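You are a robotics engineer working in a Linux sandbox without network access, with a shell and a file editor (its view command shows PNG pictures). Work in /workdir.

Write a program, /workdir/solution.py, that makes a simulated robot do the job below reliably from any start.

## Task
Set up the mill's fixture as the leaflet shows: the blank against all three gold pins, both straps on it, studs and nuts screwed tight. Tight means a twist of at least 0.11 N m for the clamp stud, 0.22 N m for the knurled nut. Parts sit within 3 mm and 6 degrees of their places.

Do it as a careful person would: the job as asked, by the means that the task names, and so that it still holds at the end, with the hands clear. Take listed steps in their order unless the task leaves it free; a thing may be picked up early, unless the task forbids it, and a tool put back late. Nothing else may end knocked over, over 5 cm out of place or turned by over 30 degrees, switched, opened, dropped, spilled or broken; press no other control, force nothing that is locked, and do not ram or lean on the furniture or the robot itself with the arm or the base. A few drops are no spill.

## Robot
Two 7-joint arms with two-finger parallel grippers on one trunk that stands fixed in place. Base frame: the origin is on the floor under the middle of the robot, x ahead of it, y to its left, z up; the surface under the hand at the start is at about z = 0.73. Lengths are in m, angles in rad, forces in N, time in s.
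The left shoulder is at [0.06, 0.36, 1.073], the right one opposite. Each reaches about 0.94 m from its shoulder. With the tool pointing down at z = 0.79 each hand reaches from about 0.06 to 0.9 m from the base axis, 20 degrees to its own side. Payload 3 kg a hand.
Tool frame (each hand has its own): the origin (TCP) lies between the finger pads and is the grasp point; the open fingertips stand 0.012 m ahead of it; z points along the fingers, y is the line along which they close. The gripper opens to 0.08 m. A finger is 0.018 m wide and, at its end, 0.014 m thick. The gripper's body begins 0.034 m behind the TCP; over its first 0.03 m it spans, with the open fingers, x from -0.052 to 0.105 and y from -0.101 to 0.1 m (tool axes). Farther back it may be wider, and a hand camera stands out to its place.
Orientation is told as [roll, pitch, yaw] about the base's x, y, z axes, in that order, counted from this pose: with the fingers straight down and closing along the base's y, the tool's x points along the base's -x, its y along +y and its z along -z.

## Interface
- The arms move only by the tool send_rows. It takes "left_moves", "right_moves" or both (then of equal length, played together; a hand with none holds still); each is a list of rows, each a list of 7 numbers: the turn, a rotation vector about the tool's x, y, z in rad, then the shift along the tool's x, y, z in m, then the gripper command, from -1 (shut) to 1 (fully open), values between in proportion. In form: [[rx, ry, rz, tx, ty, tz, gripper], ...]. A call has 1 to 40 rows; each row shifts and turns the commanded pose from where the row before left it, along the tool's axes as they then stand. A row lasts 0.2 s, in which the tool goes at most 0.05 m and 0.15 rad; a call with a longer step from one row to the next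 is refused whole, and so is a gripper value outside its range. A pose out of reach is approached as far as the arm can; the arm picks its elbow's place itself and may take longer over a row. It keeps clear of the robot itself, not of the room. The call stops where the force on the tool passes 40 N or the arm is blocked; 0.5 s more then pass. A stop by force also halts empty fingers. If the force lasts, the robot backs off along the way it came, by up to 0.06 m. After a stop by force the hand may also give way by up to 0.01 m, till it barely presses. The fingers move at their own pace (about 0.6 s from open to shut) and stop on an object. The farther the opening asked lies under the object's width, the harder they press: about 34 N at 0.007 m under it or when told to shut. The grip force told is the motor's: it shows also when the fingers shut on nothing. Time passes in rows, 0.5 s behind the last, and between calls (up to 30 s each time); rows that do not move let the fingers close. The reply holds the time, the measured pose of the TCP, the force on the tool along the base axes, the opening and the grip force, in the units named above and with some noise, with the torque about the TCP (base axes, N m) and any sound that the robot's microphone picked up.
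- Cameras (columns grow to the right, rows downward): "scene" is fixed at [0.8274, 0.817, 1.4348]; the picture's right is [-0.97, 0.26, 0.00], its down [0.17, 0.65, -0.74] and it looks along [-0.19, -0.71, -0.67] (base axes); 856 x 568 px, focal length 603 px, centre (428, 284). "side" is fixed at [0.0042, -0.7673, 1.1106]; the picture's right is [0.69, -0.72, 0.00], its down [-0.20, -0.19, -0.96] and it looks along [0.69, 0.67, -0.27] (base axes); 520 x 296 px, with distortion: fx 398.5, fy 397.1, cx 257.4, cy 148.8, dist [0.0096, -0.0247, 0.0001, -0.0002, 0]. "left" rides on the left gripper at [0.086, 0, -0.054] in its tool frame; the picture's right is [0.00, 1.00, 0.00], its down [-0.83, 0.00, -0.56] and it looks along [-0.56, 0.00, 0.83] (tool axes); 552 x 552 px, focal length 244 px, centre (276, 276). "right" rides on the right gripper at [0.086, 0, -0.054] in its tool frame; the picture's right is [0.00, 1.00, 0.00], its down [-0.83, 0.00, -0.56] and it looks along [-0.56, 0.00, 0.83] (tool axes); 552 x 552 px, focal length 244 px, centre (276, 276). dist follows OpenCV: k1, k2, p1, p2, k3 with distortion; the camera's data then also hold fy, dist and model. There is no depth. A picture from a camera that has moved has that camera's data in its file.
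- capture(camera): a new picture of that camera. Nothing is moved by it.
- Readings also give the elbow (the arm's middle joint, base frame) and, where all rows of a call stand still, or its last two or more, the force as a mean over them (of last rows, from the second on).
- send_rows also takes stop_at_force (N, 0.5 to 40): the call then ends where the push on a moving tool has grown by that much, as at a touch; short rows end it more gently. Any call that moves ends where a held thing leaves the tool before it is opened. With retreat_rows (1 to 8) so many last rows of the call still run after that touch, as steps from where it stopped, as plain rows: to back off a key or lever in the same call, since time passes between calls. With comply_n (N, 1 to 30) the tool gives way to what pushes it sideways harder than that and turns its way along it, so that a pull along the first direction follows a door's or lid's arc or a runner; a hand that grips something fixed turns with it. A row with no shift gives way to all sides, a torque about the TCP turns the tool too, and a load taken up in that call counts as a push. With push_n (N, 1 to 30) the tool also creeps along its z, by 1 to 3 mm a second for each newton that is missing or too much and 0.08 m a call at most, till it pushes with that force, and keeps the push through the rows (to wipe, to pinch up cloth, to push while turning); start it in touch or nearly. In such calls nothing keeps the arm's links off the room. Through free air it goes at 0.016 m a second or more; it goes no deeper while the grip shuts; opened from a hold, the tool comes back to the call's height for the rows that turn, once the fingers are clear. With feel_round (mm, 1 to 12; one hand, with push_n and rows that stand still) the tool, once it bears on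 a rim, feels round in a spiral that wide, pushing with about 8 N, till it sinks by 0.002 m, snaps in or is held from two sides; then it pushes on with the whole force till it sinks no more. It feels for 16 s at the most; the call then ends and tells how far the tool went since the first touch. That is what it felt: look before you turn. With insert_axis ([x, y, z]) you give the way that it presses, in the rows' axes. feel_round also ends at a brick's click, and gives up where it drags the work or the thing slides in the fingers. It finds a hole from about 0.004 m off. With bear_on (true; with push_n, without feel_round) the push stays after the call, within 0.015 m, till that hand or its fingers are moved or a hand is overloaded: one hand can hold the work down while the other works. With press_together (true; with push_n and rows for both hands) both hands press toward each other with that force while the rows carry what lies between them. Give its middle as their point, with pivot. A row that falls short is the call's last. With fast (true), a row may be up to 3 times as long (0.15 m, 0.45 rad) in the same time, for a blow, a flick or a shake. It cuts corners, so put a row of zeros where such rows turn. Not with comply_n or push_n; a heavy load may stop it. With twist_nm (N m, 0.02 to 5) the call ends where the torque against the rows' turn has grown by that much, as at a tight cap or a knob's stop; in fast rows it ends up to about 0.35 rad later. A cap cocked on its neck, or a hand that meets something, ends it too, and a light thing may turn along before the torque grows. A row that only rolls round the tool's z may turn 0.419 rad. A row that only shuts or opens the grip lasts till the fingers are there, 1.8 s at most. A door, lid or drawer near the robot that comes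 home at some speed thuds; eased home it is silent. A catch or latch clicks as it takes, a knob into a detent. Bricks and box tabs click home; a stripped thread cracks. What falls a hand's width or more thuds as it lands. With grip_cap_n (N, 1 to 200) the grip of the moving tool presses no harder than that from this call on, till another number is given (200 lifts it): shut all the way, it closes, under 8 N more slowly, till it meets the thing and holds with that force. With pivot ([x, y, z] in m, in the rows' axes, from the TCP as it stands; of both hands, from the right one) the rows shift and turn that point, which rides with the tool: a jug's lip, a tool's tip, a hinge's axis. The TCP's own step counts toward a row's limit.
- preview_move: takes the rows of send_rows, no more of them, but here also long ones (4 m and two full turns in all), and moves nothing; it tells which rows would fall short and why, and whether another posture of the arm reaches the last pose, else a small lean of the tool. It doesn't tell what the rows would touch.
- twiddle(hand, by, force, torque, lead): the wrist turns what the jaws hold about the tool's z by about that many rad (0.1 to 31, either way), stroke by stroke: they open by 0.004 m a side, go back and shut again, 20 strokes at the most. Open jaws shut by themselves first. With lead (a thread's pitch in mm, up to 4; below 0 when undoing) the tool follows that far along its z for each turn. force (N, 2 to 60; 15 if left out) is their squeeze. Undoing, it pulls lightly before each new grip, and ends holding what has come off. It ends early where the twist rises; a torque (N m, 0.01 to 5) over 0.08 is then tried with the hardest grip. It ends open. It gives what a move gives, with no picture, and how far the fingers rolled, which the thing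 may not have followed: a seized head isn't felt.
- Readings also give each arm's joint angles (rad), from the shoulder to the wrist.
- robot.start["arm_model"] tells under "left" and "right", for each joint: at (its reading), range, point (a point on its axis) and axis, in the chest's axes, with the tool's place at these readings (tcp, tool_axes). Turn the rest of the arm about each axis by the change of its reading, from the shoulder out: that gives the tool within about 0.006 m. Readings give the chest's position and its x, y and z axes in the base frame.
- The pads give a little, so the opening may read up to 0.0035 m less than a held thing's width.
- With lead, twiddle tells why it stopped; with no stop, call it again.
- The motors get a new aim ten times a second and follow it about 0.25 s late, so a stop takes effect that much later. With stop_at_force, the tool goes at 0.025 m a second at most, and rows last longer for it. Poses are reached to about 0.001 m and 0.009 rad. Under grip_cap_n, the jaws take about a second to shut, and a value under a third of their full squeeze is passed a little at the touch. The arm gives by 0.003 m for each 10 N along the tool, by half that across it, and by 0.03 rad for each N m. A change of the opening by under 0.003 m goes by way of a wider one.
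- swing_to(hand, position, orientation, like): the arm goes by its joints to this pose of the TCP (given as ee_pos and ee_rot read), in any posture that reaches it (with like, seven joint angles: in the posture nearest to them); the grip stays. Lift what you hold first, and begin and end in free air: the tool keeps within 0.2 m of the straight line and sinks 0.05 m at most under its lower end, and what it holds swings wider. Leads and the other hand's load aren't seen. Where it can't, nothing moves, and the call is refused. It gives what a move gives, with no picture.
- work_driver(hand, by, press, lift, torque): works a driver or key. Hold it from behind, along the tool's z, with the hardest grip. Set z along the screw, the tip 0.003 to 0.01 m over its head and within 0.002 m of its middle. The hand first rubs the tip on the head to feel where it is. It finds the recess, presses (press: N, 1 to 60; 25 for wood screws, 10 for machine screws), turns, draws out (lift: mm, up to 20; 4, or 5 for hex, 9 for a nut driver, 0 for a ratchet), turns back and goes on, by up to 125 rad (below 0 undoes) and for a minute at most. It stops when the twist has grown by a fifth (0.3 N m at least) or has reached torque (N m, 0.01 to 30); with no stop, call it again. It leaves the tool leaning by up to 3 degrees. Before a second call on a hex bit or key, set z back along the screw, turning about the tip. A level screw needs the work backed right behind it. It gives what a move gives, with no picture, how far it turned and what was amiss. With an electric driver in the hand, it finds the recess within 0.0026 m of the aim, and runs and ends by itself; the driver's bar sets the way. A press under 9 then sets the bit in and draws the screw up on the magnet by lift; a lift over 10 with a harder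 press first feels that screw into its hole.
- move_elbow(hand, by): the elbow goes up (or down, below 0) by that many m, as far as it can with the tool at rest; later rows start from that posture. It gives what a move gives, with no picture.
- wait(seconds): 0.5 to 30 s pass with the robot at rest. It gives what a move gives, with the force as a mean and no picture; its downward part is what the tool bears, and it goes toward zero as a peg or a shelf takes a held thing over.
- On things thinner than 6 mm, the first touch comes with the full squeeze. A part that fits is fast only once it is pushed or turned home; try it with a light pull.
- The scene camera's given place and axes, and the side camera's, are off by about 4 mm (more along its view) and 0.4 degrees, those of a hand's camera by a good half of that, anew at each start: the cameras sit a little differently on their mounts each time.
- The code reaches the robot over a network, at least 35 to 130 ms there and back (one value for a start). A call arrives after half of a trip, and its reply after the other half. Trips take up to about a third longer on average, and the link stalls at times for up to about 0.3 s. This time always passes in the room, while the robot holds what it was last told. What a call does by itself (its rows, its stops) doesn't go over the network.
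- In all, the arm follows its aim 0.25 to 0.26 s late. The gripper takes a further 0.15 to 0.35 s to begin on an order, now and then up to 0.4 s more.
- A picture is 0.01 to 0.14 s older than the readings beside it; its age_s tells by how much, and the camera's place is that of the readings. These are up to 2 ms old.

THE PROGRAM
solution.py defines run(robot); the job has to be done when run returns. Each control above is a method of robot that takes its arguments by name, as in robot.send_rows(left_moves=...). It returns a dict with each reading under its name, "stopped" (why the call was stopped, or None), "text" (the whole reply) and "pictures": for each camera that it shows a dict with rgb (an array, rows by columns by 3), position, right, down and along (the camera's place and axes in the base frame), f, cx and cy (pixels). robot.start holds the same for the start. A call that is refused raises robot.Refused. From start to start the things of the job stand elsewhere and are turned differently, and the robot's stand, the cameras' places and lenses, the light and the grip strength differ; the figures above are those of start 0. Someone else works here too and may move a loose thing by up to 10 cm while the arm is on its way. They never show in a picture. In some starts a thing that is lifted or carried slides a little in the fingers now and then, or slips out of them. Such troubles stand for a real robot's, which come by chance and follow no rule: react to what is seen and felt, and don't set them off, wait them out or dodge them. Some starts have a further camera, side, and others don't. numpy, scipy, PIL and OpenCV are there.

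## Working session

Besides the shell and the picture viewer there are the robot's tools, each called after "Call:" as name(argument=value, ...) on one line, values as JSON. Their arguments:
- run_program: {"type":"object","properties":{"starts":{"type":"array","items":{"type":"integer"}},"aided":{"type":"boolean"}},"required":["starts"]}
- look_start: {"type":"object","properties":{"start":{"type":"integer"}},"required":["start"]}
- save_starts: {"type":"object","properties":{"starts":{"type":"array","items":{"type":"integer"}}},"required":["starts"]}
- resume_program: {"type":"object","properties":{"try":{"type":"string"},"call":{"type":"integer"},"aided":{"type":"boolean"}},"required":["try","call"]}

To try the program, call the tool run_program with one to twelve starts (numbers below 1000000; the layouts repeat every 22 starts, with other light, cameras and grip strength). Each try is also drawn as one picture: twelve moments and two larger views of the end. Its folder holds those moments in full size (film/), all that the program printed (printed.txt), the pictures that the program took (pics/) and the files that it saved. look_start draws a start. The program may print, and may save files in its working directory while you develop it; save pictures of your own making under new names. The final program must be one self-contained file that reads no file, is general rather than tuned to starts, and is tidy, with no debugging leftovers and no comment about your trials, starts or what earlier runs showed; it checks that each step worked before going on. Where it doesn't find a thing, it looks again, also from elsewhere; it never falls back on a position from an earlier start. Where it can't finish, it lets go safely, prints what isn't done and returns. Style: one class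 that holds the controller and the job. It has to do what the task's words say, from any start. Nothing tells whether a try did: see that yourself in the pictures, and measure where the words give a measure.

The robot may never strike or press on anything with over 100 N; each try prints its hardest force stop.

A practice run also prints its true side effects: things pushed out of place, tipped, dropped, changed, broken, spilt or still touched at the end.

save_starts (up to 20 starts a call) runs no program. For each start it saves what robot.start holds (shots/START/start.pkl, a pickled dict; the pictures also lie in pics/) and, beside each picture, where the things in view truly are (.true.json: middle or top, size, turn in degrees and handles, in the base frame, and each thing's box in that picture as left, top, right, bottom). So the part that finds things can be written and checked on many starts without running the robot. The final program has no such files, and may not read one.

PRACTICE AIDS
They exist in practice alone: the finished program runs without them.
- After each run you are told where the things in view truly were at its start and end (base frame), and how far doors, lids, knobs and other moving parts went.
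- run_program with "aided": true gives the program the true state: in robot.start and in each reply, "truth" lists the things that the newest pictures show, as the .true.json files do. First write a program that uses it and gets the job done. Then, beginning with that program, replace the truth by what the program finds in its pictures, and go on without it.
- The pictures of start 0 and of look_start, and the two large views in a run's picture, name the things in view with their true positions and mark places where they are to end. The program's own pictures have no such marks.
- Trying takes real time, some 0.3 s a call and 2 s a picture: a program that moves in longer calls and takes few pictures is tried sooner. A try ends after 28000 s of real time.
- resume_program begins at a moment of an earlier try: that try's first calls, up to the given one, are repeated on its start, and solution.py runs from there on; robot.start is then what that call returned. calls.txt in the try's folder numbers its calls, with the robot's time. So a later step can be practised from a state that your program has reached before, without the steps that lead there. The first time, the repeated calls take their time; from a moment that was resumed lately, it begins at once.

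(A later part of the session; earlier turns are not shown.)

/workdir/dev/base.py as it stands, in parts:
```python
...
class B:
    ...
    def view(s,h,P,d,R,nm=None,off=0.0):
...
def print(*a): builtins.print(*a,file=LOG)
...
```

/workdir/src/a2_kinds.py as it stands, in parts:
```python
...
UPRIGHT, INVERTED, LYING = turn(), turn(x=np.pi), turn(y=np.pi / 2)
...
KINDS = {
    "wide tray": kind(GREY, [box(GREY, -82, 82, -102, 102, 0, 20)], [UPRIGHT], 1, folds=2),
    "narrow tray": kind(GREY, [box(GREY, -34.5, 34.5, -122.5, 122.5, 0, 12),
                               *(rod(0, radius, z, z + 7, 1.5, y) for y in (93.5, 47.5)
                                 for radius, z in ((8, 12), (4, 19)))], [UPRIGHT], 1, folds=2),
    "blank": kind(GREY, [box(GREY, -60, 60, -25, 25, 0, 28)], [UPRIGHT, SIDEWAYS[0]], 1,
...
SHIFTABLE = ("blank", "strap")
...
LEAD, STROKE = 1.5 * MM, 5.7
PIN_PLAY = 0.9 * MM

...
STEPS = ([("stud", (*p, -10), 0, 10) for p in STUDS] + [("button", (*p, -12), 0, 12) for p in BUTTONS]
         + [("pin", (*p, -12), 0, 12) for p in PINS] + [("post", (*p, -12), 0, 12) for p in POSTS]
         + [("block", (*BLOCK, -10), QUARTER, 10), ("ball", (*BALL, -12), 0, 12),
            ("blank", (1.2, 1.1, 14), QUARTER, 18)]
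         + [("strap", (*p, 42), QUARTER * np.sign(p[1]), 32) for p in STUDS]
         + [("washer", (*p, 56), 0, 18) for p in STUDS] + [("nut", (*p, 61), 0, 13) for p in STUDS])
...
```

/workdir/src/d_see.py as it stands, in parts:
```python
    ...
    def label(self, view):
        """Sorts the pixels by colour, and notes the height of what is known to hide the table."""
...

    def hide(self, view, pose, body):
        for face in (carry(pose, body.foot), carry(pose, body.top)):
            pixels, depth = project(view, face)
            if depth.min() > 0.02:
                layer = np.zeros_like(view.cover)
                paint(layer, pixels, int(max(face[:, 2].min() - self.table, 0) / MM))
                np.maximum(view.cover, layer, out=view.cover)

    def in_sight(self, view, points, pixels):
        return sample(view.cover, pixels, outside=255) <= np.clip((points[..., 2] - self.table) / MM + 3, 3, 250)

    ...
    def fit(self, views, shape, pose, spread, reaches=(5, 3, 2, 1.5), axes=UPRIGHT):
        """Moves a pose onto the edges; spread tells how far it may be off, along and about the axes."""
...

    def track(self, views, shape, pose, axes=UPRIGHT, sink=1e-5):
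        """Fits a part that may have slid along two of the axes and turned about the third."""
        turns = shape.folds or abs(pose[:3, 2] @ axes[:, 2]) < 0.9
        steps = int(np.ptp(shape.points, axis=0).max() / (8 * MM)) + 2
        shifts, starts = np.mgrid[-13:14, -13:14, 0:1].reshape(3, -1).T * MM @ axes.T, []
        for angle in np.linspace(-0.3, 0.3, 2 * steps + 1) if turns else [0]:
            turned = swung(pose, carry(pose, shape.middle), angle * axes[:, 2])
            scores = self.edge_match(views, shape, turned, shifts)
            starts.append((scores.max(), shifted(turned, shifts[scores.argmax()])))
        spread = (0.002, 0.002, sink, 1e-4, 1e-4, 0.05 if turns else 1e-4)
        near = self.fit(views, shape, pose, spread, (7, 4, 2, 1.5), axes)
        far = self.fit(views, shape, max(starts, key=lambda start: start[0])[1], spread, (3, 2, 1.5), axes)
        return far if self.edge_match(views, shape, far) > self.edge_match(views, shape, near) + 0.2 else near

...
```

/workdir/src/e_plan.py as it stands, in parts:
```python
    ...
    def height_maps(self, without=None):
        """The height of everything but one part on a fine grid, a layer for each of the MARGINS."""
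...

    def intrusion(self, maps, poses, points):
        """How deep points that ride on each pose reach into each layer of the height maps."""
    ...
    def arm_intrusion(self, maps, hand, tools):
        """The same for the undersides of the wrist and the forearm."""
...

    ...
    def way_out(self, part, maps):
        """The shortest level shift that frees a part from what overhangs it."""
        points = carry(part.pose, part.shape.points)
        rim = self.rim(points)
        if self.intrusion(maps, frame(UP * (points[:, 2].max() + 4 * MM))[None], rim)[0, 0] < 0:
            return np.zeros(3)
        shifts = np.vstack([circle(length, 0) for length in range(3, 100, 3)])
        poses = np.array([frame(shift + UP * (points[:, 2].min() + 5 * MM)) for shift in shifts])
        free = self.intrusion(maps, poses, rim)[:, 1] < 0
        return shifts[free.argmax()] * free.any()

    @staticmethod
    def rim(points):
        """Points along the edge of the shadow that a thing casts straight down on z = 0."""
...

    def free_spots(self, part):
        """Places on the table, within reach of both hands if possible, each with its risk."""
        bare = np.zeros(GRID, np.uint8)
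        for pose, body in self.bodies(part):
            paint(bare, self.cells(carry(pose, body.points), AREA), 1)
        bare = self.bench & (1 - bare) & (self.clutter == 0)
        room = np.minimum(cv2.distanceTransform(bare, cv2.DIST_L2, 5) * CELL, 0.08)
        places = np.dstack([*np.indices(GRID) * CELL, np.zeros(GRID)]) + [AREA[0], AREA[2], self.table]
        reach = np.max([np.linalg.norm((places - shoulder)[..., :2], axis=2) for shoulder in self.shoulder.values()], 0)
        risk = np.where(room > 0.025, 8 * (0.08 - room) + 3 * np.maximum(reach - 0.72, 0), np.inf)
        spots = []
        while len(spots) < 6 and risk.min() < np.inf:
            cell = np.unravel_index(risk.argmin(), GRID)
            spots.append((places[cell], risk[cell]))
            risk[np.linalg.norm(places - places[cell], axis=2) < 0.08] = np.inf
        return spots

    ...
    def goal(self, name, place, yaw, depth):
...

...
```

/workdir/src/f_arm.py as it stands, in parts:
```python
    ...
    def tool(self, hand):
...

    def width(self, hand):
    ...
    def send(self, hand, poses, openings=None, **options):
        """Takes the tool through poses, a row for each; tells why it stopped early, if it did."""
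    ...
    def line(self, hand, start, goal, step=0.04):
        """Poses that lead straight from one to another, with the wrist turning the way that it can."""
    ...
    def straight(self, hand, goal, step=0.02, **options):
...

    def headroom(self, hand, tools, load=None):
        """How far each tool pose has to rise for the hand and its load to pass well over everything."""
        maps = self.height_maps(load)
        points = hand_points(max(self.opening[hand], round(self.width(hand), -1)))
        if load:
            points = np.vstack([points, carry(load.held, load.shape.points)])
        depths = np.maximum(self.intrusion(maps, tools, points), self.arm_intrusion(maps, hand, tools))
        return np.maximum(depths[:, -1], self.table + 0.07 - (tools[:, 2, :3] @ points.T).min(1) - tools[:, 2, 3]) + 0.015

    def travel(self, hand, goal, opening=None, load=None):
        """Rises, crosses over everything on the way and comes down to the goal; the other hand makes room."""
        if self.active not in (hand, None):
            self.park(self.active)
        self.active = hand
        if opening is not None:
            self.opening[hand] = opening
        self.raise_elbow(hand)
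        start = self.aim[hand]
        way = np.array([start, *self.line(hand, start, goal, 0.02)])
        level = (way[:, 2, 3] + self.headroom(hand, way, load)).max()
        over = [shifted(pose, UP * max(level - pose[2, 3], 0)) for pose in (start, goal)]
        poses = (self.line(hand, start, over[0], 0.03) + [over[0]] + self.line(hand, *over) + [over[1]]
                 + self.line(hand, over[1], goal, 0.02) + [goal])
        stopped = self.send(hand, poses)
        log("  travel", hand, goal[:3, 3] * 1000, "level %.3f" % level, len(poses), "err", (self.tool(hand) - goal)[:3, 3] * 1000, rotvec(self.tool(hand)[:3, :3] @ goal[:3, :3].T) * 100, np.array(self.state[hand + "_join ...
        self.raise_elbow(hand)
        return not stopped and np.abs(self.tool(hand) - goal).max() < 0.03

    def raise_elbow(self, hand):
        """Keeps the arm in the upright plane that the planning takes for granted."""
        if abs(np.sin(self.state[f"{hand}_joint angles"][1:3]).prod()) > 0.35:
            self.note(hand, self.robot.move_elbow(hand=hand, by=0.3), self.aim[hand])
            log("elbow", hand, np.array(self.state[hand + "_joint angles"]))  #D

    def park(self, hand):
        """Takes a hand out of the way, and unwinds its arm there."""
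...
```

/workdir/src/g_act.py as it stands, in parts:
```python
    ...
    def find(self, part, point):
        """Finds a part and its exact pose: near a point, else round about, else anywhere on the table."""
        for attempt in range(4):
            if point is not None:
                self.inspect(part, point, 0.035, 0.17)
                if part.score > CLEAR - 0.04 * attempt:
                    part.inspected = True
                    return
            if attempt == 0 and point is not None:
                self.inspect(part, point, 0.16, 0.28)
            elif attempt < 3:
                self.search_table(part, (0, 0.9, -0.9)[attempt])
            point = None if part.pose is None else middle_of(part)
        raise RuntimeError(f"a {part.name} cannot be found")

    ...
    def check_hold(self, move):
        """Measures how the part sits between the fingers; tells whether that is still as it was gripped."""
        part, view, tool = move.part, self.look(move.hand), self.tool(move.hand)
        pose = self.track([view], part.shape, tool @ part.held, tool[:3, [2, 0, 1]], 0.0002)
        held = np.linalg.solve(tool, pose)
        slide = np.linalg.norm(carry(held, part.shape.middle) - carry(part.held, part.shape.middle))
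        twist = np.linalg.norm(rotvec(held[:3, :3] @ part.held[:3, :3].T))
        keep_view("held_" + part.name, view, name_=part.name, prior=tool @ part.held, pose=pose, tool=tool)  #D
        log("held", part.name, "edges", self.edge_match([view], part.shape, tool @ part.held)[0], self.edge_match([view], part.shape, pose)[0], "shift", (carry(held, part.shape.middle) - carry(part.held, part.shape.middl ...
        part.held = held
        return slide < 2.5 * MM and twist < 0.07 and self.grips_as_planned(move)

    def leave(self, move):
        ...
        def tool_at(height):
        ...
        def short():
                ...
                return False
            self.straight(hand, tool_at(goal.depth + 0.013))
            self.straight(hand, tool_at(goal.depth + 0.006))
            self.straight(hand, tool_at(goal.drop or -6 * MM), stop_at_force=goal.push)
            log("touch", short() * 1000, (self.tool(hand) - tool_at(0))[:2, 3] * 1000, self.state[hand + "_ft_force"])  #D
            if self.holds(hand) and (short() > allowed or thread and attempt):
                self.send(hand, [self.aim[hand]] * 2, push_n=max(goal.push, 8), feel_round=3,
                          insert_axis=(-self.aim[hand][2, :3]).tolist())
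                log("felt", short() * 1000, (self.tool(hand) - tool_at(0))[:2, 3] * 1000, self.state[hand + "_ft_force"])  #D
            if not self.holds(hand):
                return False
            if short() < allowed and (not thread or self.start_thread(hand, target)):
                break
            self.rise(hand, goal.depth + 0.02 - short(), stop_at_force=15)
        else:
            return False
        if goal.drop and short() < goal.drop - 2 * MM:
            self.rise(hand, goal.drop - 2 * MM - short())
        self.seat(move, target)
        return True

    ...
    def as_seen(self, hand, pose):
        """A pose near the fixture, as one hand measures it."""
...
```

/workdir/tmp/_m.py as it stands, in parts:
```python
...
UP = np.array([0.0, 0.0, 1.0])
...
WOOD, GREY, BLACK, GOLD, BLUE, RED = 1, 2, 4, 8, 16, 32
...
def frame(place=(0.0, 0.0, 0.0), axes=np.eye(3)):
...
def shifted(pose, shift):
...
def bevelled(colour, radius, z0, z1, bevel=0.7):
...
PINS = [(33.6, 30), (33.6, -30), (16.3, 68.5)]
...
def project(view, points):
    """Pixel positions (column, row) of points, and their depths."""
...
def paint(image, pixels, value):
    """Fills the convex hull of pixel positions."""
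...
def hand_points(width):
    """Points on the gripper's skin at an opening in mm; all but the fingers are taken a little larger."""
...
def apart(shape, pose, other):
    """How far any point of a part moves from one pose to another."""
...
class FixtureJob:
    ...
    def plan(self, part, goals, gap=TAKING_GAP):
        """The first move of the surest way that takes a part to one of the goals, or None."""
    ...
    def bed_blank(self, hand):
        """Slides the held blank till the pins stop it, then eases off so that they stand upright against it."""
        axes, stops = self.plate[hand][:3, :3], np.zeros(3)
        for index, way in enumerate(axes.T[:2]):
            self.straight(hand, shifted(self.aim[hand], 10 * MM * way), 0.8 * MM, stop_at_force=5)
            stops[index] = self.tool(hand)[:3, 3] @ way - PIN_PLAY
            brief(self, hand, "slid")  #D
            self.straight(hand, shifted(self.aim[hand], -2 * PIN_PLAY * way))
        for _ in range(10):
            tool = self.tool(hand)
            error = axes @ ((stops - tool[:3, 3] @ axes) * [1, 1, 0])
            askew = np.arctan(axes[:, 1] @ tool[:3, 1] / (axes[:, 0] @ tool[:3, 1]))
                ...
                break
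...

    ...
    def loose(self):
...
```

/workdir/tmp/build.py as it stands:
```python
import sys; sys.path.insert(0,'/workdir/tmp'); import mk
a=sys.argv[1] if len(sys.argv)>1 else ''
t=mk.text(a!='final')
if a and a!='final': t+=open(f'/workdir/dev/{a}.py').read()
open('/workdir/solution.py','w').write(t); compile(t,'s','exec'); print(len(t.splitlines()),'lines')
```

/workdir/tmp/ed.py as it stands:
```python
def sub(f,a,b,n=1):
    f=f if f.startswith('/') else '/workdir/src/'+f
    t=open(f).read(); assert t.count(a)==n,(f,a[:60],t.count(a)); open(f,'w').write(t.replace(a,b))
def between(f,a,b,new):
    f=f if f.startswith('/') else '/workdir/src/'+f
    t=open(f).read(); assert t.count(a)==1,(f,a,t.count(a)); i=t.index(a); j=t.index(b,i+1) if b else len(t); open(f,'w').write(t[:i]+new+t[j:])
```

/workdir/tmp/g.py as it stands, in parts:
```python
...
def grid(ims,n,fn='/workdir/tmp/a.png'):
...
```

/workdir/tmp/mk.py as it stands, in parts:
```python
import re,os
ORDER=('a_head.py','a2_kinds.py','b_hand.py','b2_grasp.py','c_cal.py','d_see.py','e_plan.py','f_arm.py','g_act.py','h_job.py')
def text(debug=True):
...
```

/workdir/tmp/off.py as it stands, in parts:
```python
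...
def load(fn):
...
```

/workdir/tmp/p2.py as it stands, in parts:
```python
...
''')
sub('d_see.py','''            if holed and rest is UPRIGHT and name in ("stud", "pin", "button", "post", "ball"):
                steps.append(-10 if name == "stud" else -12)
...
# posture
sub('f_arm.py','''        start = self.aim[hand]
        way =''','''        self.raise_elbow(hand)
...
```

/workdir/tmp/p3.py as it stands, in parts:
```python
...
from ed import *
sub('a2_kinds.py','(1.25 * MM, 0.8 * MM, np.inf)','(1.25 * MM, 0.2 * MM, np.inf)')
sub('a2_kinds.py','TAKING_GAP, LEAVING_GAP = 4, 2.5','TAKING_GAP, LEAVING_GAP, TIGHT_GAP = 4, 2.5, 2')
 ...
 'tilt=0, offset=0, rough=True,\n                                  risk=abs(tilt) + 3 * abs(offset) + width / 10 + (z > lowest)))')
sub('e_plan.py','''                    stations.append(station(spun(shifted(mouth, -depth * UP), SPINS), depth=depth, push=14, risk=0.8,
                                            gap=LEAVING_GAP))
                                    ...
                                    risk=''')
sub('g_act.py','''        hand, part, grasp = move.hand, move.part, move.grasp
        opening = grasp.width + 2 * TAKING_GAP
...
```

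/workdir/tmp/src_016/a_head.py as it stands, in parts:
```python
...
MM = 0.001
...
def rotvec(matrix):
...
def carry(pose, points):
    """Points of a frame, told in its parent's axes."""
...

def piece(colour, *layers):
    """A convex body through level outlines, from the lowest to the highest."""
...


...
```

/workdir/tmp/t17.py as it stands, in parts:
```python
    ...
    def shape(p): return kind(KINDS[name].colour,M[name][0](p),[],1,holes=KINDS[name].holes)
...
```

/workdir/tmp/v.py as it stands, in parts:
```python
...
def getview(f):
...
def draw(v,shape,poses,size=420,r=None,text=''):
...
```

```bash
cd /workdir/tmp; export OMP_NUM_THREADS=1 OPENBLAS_NUM_THREADS=1; cp -r ../src ../tmp/src_021; cat > e.py <<'E'
from ed import *
between('d_see.py','    def hide(self','    def in_sight','''    def hide(self, view, pose, body):
        for face in (carry(pose, body.foot), carry(pose, body.top)):
            pixels, depth = project(view, along_edges(face))
            if depth.max() > 0.02:
                layer = np.zeros_like(view.cover)
                paint(layer, pixels[depth > 0.02], int(max(face[:, 2].min() - self.table, 0) / MM))
                np.maximum(view.cover, layer, out=view.cover)

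''')
sub('a_head.py','''def piece(colour, *layers):''','''def along_edges(corners):
    """Points all along the edges of a polygon."""
    return np.linspace(corners, np.roll(corners, 1, axis=0), 24).reshape(-1, 3)


def shadow(points):
    """Points along the edge of the shadow that a thing casts straight down on z = 0."""
    return along_edges(points[cv2.convexHull(points[:, :2].astype(np.float32), returnPoints=False)[:, 0]]) * [1, 1, 0]


def piece(colour, *layers):''')
between('e_plan.py','    @staticmethod\n    def rim(','    def free_spots','')
sub('e_plan.py','self.rim(points)','shadow(points)',3)
sub('d_see.py','''axes=UPRIGHT, sink=1e-5):
        """Fits a part that may have slid along two of the axes and turned about the third."""''','''axes=UPRIGHT, sink=1e-5, trust=0.0):
        """Fits a part that may have slid along two of the axes and turned about the third.

        A pose far from the given one counts only if it matches better by the trust put in that.
        """''')
sub('d_see.py','''near) + 0.2 else near''','''near) + trust else near''')
sub('g_act.py','''tool[:3, [2, 0, 1]], 0.0002)''','''tool[:3, [2, 0, 1]], sink=0.2 * MM, trust=0.2)''')
sub('g_act.py','CLEAR - 0.04 * attempt','CLEAR - 0.02 * attempt')
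sub('g_act.py','''                log("felt", short() * 1000, (self.tool(hand) - tool_at(0))[:2, 3] * 1000, self.state[hand + "_ft_force"])  #D
''','''                log("felt", short() * 1000, (self.tool(hand) - tool_at(0))[:2, 3] * 1000, self.state[hand + "_ft_force"])  #D
                if part.name == "strap" and short() < allowed:
                    self.straight(hand, tool_at(2 * MM), 2 * MM, stop_at_force=15)
                    self.straight(hand, tool_at(-MM), stop_at_force=10)
                    log("squared", short() * 1000, (self.tool(hand) - tool_at(0))[:2, 3] * 1000, self.state[hand + "_ft_force"])  #D
''')
between('f_arm.py','    def headroom(','    def raise_elbow','''    def headroom(self, hand, tools, load=None):
        """How far each tool pose has to rise for the hand and its load to pass well over everything."""
        maps = cv2.dilate(self.height_maps(load), np.ones((17, 17), np.uint8))
        points = hand_points(max(self.opening[hand], round(self.width(hand), -1)))
        if load:
            points = np.vstack([points, carry(load.held, load.shape.points)])
        depths = np.maximum(self.intrusion(maps, tools, points), self.arm_intrusion(maps, hand, tools))
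        lowest = (tools[:, 2, :3] @ points.T).min(1) + tools[:, 2, 3]
        return np.maximum(depths[:, -1] + 0.015, self.table + (0.04 if load else 0.085) - lowest)

    def travel(self, hand, goal, opening=None, load=None):
        """Rises, crosses over everything and comes down to the goal; a load is carried slowly and low."""
        if self.active not in (hand, None):
            self.park(self.active)
        self.active = hand
        if opening is not None:
            self.opening[hand] = opening
        self.raise_elbow(hand)
        start = self.aim[hand]
        way = np.array([start, *self.line(hand, start, goal, 0.02 if load else 0.04)])
        heights, rows = way[:, 2, 3], np.arange(len(way))
        needed = heights + self.headroom(hand, way, load)
        if load:
            needed[[0, -1]] = np.maximum(needed, heights)[[0, -1]]
            way[:, 2, 3] = (needed - 0.015 * np.maximum(np.abs(rows - rows[:, None]) - 1, 0)).max(1)
        else:
            way[:, 2, 3] = np.maximum(heights, needed.max())
        stopped = self.send(hand, [*self.line(hand, start, way[0], 0.03), *way, way[-1],
                                   *self.line(hand, way[-1], goal, 0.02), goal])
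        log("  travel", hand, goal[:3, 3] * 1000, "z", np.round(way[::3, 2, 3] * 1000).astype(int), "err", (self.tool(hand) - goal)[:3, 3] * 1000, rotvec(self.tool(hand)[:3, :3] @ goal[:3, :3].T) * 100, np.array(self.state[hand + "_joint angles"]))  #D
        self.raise_elbow(hand)
        return not stopped and np.abs(self.tool(hand) - goal).max() < 0.03

''')
E
python e.py; python build.py; python t32.py; cat > t33.py <<'E'
from off import *
import v as V, os
np.set_printoptions(precision=1,suppress=True)
for run in sorted(glob.glob('/workdir/runs/021_*')):
    cps=sorted(glob.glob(run+'/*_cp.z'))
    j=load(cps[-1])
    for f in sorted(glob.glob(run+'/*_placed_strap.pkl')):
        n=int(os.path.basename(f)[:4]); fs=[f'{run}/{k:04d}_survey.pkl' for k in (n-4,n-2,n)]
        if not all(map(os.path.exists,fs)): fs=[f]
        vs=[]
        for q in fs:
            v,d=V.getview(q); j.label(v); vs.append(v)
        out=[]
        d=pickle.load(open(f,'rb'))
        for p in j.parts:
            if p.name in SHIFTABLE and p.goal:
                place=j.as_seen(vs[0].hand,min(p.goal.poses,key=lambda pose: apart(p.shape, pose, p.pose)))
                if len(vs)==1 and np.abs(place-d['prior']).max()>.01: continue
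                for tr in (.2,0):
                    s=j.track(vs,p.shape,place,trust=tr); out.append(f"{(s-place)[:2,3]*1000}{np.degrees(rotvec(s[:3,:3]@place[:3,:3].T)[2]):.1f}")
                out.append('|')
        print(run[-7:],n,len(vs),*out)
E
python t33.py
```

```text
1652 lines
[[np.float64(0.41), np.float64(0.5), np.float64(0.75)], [0.0, 0.0, np.float64(-0.12)]] [np.float64(0.62360050815673), 0.0]
_start0 434 1 [-0.7 -0.4]-2.8 [-0.9 -4.7]-3.0 |
_start0 448 1 [-1.1 -1.1]-0.2 [-1.1 -1.5]-0.3 |
_start0 486 3 [-0.7  0.1]0.5 [-0.9  0.2]0.5 | [-0.7 -1.7]-2.8 [-0.9 -5.2]-3.0 | [-0.6 -0.7]-0.0 [-0.7 -0.7]-0.1 |
_start0 546 3 [-0.7  0.2]0.4 [-0.7  0.2]0.4 | [-0.6 -1.9]-2.7 [-0.7 -5.1]-3.0 | [-0.6 -0.6]-0.0 [-0.6 -0.7]-0.0 |
_start0 565 3 [-0.8  0.1]0.4 [-0.8  0.1]0.4 | [-0.6 -1.8]-2.8 [-0.8 -5.2]-3.0 | [-0.6 -0.6]-0.1 [-0.7 -0.7]-0.1 |
_start0 625 3 [-0.6  0.1]0.1 [-0.6  0.1]0.1 | [-0.7 -3.8]-3.0 [-0.7 -4.2]-3.3 | [-0.2 -0.6]-0.4 [-0.2 -1.1]-0.4 |
_start0 631 3 [-0.5 -0.4]0.1 [-0.5 -0.4]0.1 | [-0.7 -4.1]-3.2 [-0.7 -4.9]-3.4 | [-0.2 -0.2]-0.6 [-0.2 -0.7]-0.7 |
_start0 646 3 [-0.8 -0.2]0.2 [-0.8 -0.2]0.2 | [-0.8 -4. ]-2.7 [-0.8 -4.9]-2.9 | [-0.5 -0.1]-0.3 [-0.6 -0.3]-0.2 |
_start0 660 3 [-0.7 -0.2]0.1 [-0.7 -0.2]0.1 | [-0.6 -2.4]-2.5 [-0.7 -5. ]-2.6 | [-0.5 -0.2]-0.2 [-0.5 -0.2]-0.2 |
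_start0 674 3 [-0.8 -0.2]0.2 [-0.8 -0.1]0.2 | [-0.8 -2.2]-2.1 [-0.8 -5. ]-2.3 | [-0.6 -0.3]-0.2 [-0.5 -0.4]-0.4 |
_start1 360 1 [-0.5 -0.7]2.8 [-0.4 -3.6]3.5 |
_start1 374 1 [ 0.  -0.3]-0.1 [ 0.  -0.3]-0.1 |
_start1 410 3 [-0.7 -0.4]0.2 [-0.7 -0.4]0.2 | [-0.  -0.5]0.2 [-0.  -0.3]0.2 | [-0.5 -1.5]3.0 [-0.3 -4.1]3.5 |
_start1 435 3 [-0.6 -0.3]0.3 [-0.8 -0.5]0.3 | [ 0.  -0.5]0.1 [ 0.  -0.5]0.1 | [-0.4 -1.6]2.9 [-0.2 -4.1]3.5 |
_start1 493 3 [-0.7 -0.5]0.5 [-0.8 -0.7]0.5 | [ 0.1 -0.3]0.5 [ 0.1 -0.3]0.5 | [-0.4 -1.7]3.0 [-0.3 -4.3]3.5 |
_start1 555 3 [-0.6 -0.3]0.3 [-0.7 -0.3]0.3 | [ 0.  -0.1]0.6 [ 0.  -0.1]0.6 | [-0.3 -1.9]2.7 [-0.1 -4.3]3.2 |
_start2 413 1 [-0.7  1.5]-0.0 [-0.8  1.8]0.0 |
_start2 429 1 [-0.6  0.3]-0.2 [-0.7  0.4]-0.3 |
_start2 464 3 [-0.5  0.2]0.2 [-0.5  0.2]0.2 | [-0.5  0.6]-0.3 [-0.5  0.8]-0.3 | [-0.2  0.8]0.2 [-0.2  0.9]0.2 |
_start2 522 3 [-0.8  0.2]0.0 [-0.8  0.1]0.1 | [-0.6  0.6]-0.2 [-0.6  0.6]-0.2 | [-0.3  1. ]0.4 [-0.3  1.3]0.4 |
_start2 541 3 [-0.5  0. ]0.1 [-0.5  0. ]0.1 | [-0.4  0.3]-0.2 [-0.4  0.3]-0.2 | [-0.2  0.9]0.5 [-0.2  1.2]0.5 |
_start2 601 3 [-0.7 -0.2]-0.0 [-0.8 -0.2]-0.0 | [-0.7  0.3]-0.4 [-0.7  0.3]-0.4 | [-0.2  0.2]0.4 [-0.2  1.1]0.3 |
start21 407 1 [0.4 0.2]0.2 [0.4 0.2]0.2 |
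start21 422 1 [-0.  -0.1]-0.3 [-0.  -0.1]-0.3 |
start21 468 3 [-0.6  0.1]-0.5 [-0.8  0.2]-0.8 | [ 0.9 -0.3]0.3 [ 0.9 -0.2]0.2 | [-0.1  0.3]-0.4 [-0.1  0.3]-0.4 |
start21 529 3 [-0.5  0.1]-0.6 [-0.5  0.1]-0.6 | [ 1.1 -1. ]0.5 [ 1.1 -0.8]0.5 | [-0.1  0.3]-0.4 [-0.1  0.3]-0.4 |
start21 551 1 [-0.   0.3]-0.4 [-0.   0.3]-0.4 |
start21 610 3 [-0.6  0.1]-0.4 [-1. -0.]-0.9 | [ 0.9 -0.4]0.4 [ 1.  -0.3]0.3 | [-0.1  0.3]-0.5 [-0.1  0.3]-0.5 |
_start3 394 1 [-0.5  0.7]0.1 [-0.5  0.7]0.1 |
_start3 408 1 [1.  0.2]-0.1 [1.  0.2]-0.1 |
_start3 442 3 [-0.3 -0.1]0.3 [-0.4 -0.1]0.3 | [ 0.7 -0.3]-0.1 [ 0.8 -0.4]-0.1 | [-0.5 -0.4]0.5 [-0.5  0.7]0.4 |
_start3 501 3 [-0.3 -0.2]0.4 [-0.3 -0.2]0.4 | [ 0.7 -0.5]-0.1 [ 0.7 -0.5]-0.1 | [-0.4  0.3]0.5 [-0.4  0.2]0.5 |
_start3 565 3 [-0.4 -0.1]0.3 [-0.4 -0.1]0.3 | [ 0.8 -0.1]-0.1 [ 0.8 -0.8]-0.2 | [-0.4  0.1]0.5 [-0.4  0.9]0.5 |
_start6 411 1 [ 0.2 -0.3]-0.1 [ 0.2 -0.3]-0.1 |
_start6 452 1 [0.7 0.1]0.3 [0.7 0.1]0.3 |
_start6 493 3 [-0.3  0.5]-0.1 [-0.3  0.5]-0.1 | [-0.3 -0.4]0.1 [-0.2 -0.9]0.1 | [0.6 0.2]0.4 [0.7 0.2]0.3 |
_start6 559 1 [ 0.8 -0.1]-0.0 [ 0.9 -0.1]0.1 |
_start6 578 3 [-0.3  0.4]-0.0 [-0.3  0.4]-0.0 | [-0.1 -0.3]0.2 [-0.  -0.7]0.2 | [0.8 0.2]0.2 [0.8 0.2]0.2 |
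_start6 615 3 [-0.3  0.4]-0.1 [-0.3  0.5]-0.1 | [-0.  -0.3]0.2 [-0.  -0.8]0.2 | [0.8 0.3]0.3 [0.8 0.3]0.2 |
_start6 675 3 [-0.4  0.1]-0.1 [-0.4  0.1]-0.1 | [-0.1 -0.7]-0.1 [-0.1 -0.7]-0.1 | [ 0.8 -0. ]-0.1 [ 0.8 -0.1]-0.1 |
```

```bash
cd /workdir/tmp; export OMP_NUM_THREADS=1 OPENBLAS_NUM_THREADS=1; python - <<'E'
from ed import *
sub('d_see.py','sink=1e-5, trust=0.0','sink=1e-5, trust=0.04')
E
python build.py; cat > t34.py <<'E'
from off import *
import v as V, os, g
np.set_printoptions(precision=2,suppress=True)
ims=[]
for run in sorted(glob.glob('/workdir/runs/021_*'))+['/workdir/runs/019_start9']:
    cps=sorted(glob.glob(run+'/*_cp.z'))
    j=load(cps[-1]); fl=sorted(glob.glob(run+'/*_placed_blank.pkl'))
    for f in fl[:1]+fl[-1:]:
        n=int(os.path.basename(f)[:4]); fs=[f'{run}/{k:04d}_survey.pkl' for k in (n-4,n-2,n)]
        vs=[]
        for q in fs:
            v,d=V.getview(q); j.label(v); vs.append(v)
        P=j.plate[vs[0].hand]; b=[p for p in j.parts if p.name=='blank'][0]
        place=j.as_seen(vs[0].hand,min(b.goal.poses,key=lambda pose: apart(b.shape, pose, b.pose)))
        s=j.track(vs,b.shape,place)
        pins=[]
        top=Record(pieces=[bevelled(GOLD,7.8,42,44,1)],holes=[],middle=np.array([0,0,.043]))
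        for q in PINS:
            pp=P@frame(np.r_[q,-12]*MM); pf=j.fit(vs,KINDS['pin'],pp,(.002,.002,1e-5,1e-4,1e-4,1e-4),(3,2,1.5,1.5)); pins.append(pf)
        loc=np.array([np.linalg.solve(s,p)[:3,3] for p in pins])/MM
        print(run[-7:],n,'blank',np.linalg.solve(P,s)[:2,3]*1000,'pins',*[(np.linalg.solve(P,p)[:2,3]*1000-q) for p,q in zip(pins,PINS)],'gaps',(np.abs(loc[:,:2])-(60,25)).max(1)-8)
        if run.endswith('start1') and f==fl[0]:
            for v in vs:
                for k in (0,2): ims.append(V.draw(v,KINDS['pin'],[(pins[k],(0,255,0))],400,r=28))
g.grid(ims,3)
E
python t34.py
```

```text
1652 lines
_start0 418 blank [0.87 1.42] pins [0.45 0.02] [0.72 0.13] [-0.    1.27] gaps [0.36 0.27 0.25]
_start0 625 blank [0.64 1.23] pins [0.5  0.18] [0.66 0.09] [-0.62  0.67] gaps [ 0.5   0.57 -0.08]
_start1 345 blank [0.83 0.76] pins [ 0.14 -0.22] [0.5 0.2] [-0.45 -0.19] gaps [ 0.09  0.08 -0.55]
_start1 555 blank [0.57 0.8 ] pins [ 0.06 -0.55] [ 0.27 -0.18] [ 1.58 -0.45] gaps [ 0.24  0.13 -0.85]
_start2 399 blank [0.85 1.32] pins [ 0.17 -0.29] [ 0.2  -0.32] [0.09 1.12] gaps [-0.04 -0.1   0.28]
_start2 601 blank [0.49 0.94] pins [-0.01 -0.08] [0.2  0.09] [-0.8   1.41] gaps [0.1  0.31 0.97]
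start21 371 blank [0.83 1.35] pins [ 0.73 -0.05] [0.41 0.15] [-0.33  0.86] gaps [0.26 0.45 0.14]
start21 610 blank [0.55 1.22] pins [0.23 0.22] [0.37 0.02] [-0.32  1.44] gaps [0.06 0.64 0.82]
_start3 379 blank [1.01 0.98] pins [0.32 0.08] [0.41 0.47] [-0.12  0.77] gaps [-0.01 -0.09  0.24]
_start3 565 blank [0.79 0.96] pins [ 0.1  -0.33] [ 0.23 -0.19] [ 0.71 -0.17] gaps [ 0.08 -0.16 -0.73]
_start6 396 blank [0.99 1.71] pins [0.71 0.05] [0.33 0.02] [-0.04  0.94] gaps [ 0.24  0.02 -0.23]
_start6 675 blank [0.76 1.24] pins [0.38 0.01] [0.23 0.02] [-0.13 -0.42] gaps [ 0.14  0.16 -1.13]
_start9 343 blank [1.09 1.11] pins [ 0.74 -0.34] [0.1  0.17] [-0.23  0.32] gaps [ 0.04 -0.15 -0.18]
_start9 522 blank [0.87 1.18] pins [ 0.66 -0.28] [ 0.31 -0.04] [ 1.54 -0.21] gaps [ 0.28  0.17 -0.83]
```

View /workdir/tmp/a.png

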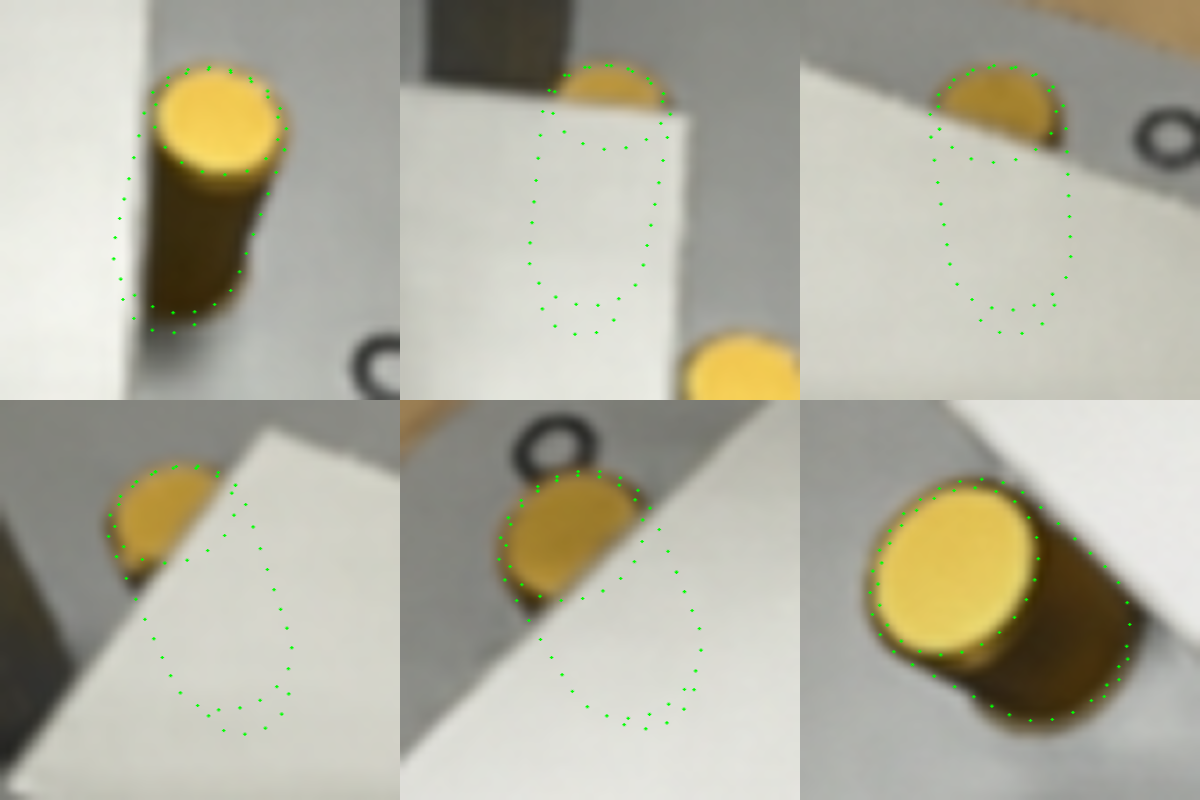

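```bash
cd /workdir/tmp; export OMP_NUM_THREADS=1 OPENBLAS_NUM_THREADS=1; python - <<'E'
from ed import *
sub('a2_kinds.py','PIN_PLAY = 0.9 * MM','PIN_PLAY = (0.55 * MM, 0.8 * MM)')
sub('g_act.py','@ way - PIN_PLAY\n','@ way - PIN_PLAY[index]\n')
sub('g_act.py','-2 * PIN_PLAY * way','-1.8 * MM * way')
E
python build.py; python -m pyflakes ../solution.py 2>/dev/null | grep -v "may be undefined" | head; cat > t35.py <<'E'
from off import *
class R:
    def send_rows(s,**k):
        rows=np.array(list(k.values())[0]); print(len(rows),np.linalg.norm(rows[:,3:6],axis=1).max().round(3),np.linalg.norm(rows[:,:3],axis=1).max().round(3)); return j.state
j=load(sorted(glob.glob('/workdir/runs/021_start18/*_cp.z'))[-1]); j.robot=R()
j.state={'stopped':None,'left_width':.02,'right_width':.02,'left_joint angles':[0]*7,'right_joint angles':[0]*7}
j.note=lambda hand,reply,aimed=None: j.aim.__setitem__(hand,aimed)
j.tool=lambda hand:j.aim[hand]
import _m; _m.log=print
for name,k in (('post',8),('post',9),('block',10),('blank',12),('strap',13),('nut',17)):
    p=[q for q in j.loose() if q.name==name][0]; m=j.plan(p,[j.goal(*STEPS[k])])
    j.active=m.hand; j.aim[m.hand]=shifted(m.source@m.grasp.pose,.03*UP); p.held=np.linalg.inv(m.grasp.pose); j.opening[m.hand]=0
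    t=time.time(); j.travel(m.hand,shifted(m.target@m.grasp.pose,UP*(m.goal.depth+.025)),load=p); print(name,time.time()-t)
E
python t35.py | cut -c1-150; (while true; do free -m | awk '/Mem/{print $3}' >> mem.txt; sleep 60; done >/dev/null 2>&1 &) ; pgrep -fc "free -m"
```

```text
1652 lines
18 0.023 0.08
  travel left [615.44 206.96 862.  ] z [823 868 913 931] err [0. 0. 0.] [0. 0. 0.] [0 0 0 0 0 0 0]
post 0.02808690071105957
20 0.024 0.081
  travel left [615.16 -47.04 862.  ] z [817 857 886 931 931] err [0. 0. 0.] [0. 0. 0.] [0 0 0 0 0 0 0]
post 0.026089906692504883
18 0.023 0.061
  travel right [563.22   8.02 843.75] z [808 853 873 903 873] err [0. 0. 0.] [0. 0. 0.] [0 0 0 0 0 0 0]
block 0.026753902435302734
19 0.022 0.088
  travel left [616.5   81.06 878.75] z [856 901 916 916] err [0. 0. 0.] [0. 0. 0.] [0 0 0 0 0 0 0]
blank 0.027178525924682617
33 0.025 0.11
  travel right [615.4  172.96 906.75] z [788 788 795 823 853 897 902 897 902 907] err [0. 0. 0.] [0. 0. 0.] [0 0 0 0 0 0 0]
strap 0.02752208709716797
33 0.024 0.059
  travel right [615.4  172.96 906.75] z [788 788 794 823 853 882 897 882 886 907] err [0. 0. 0.] [0. 0. 0.] [0 0 0 0 0 0 0]
nut 0.02620983123779297
1
```

```bash
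cd /workdir/tmp; python - <<'E'
from ed import *
sub('f_arm.py','needed - 0.015 * np','needed - 0.025 * np')
E
python build.py
```

```text
1652 lines
```

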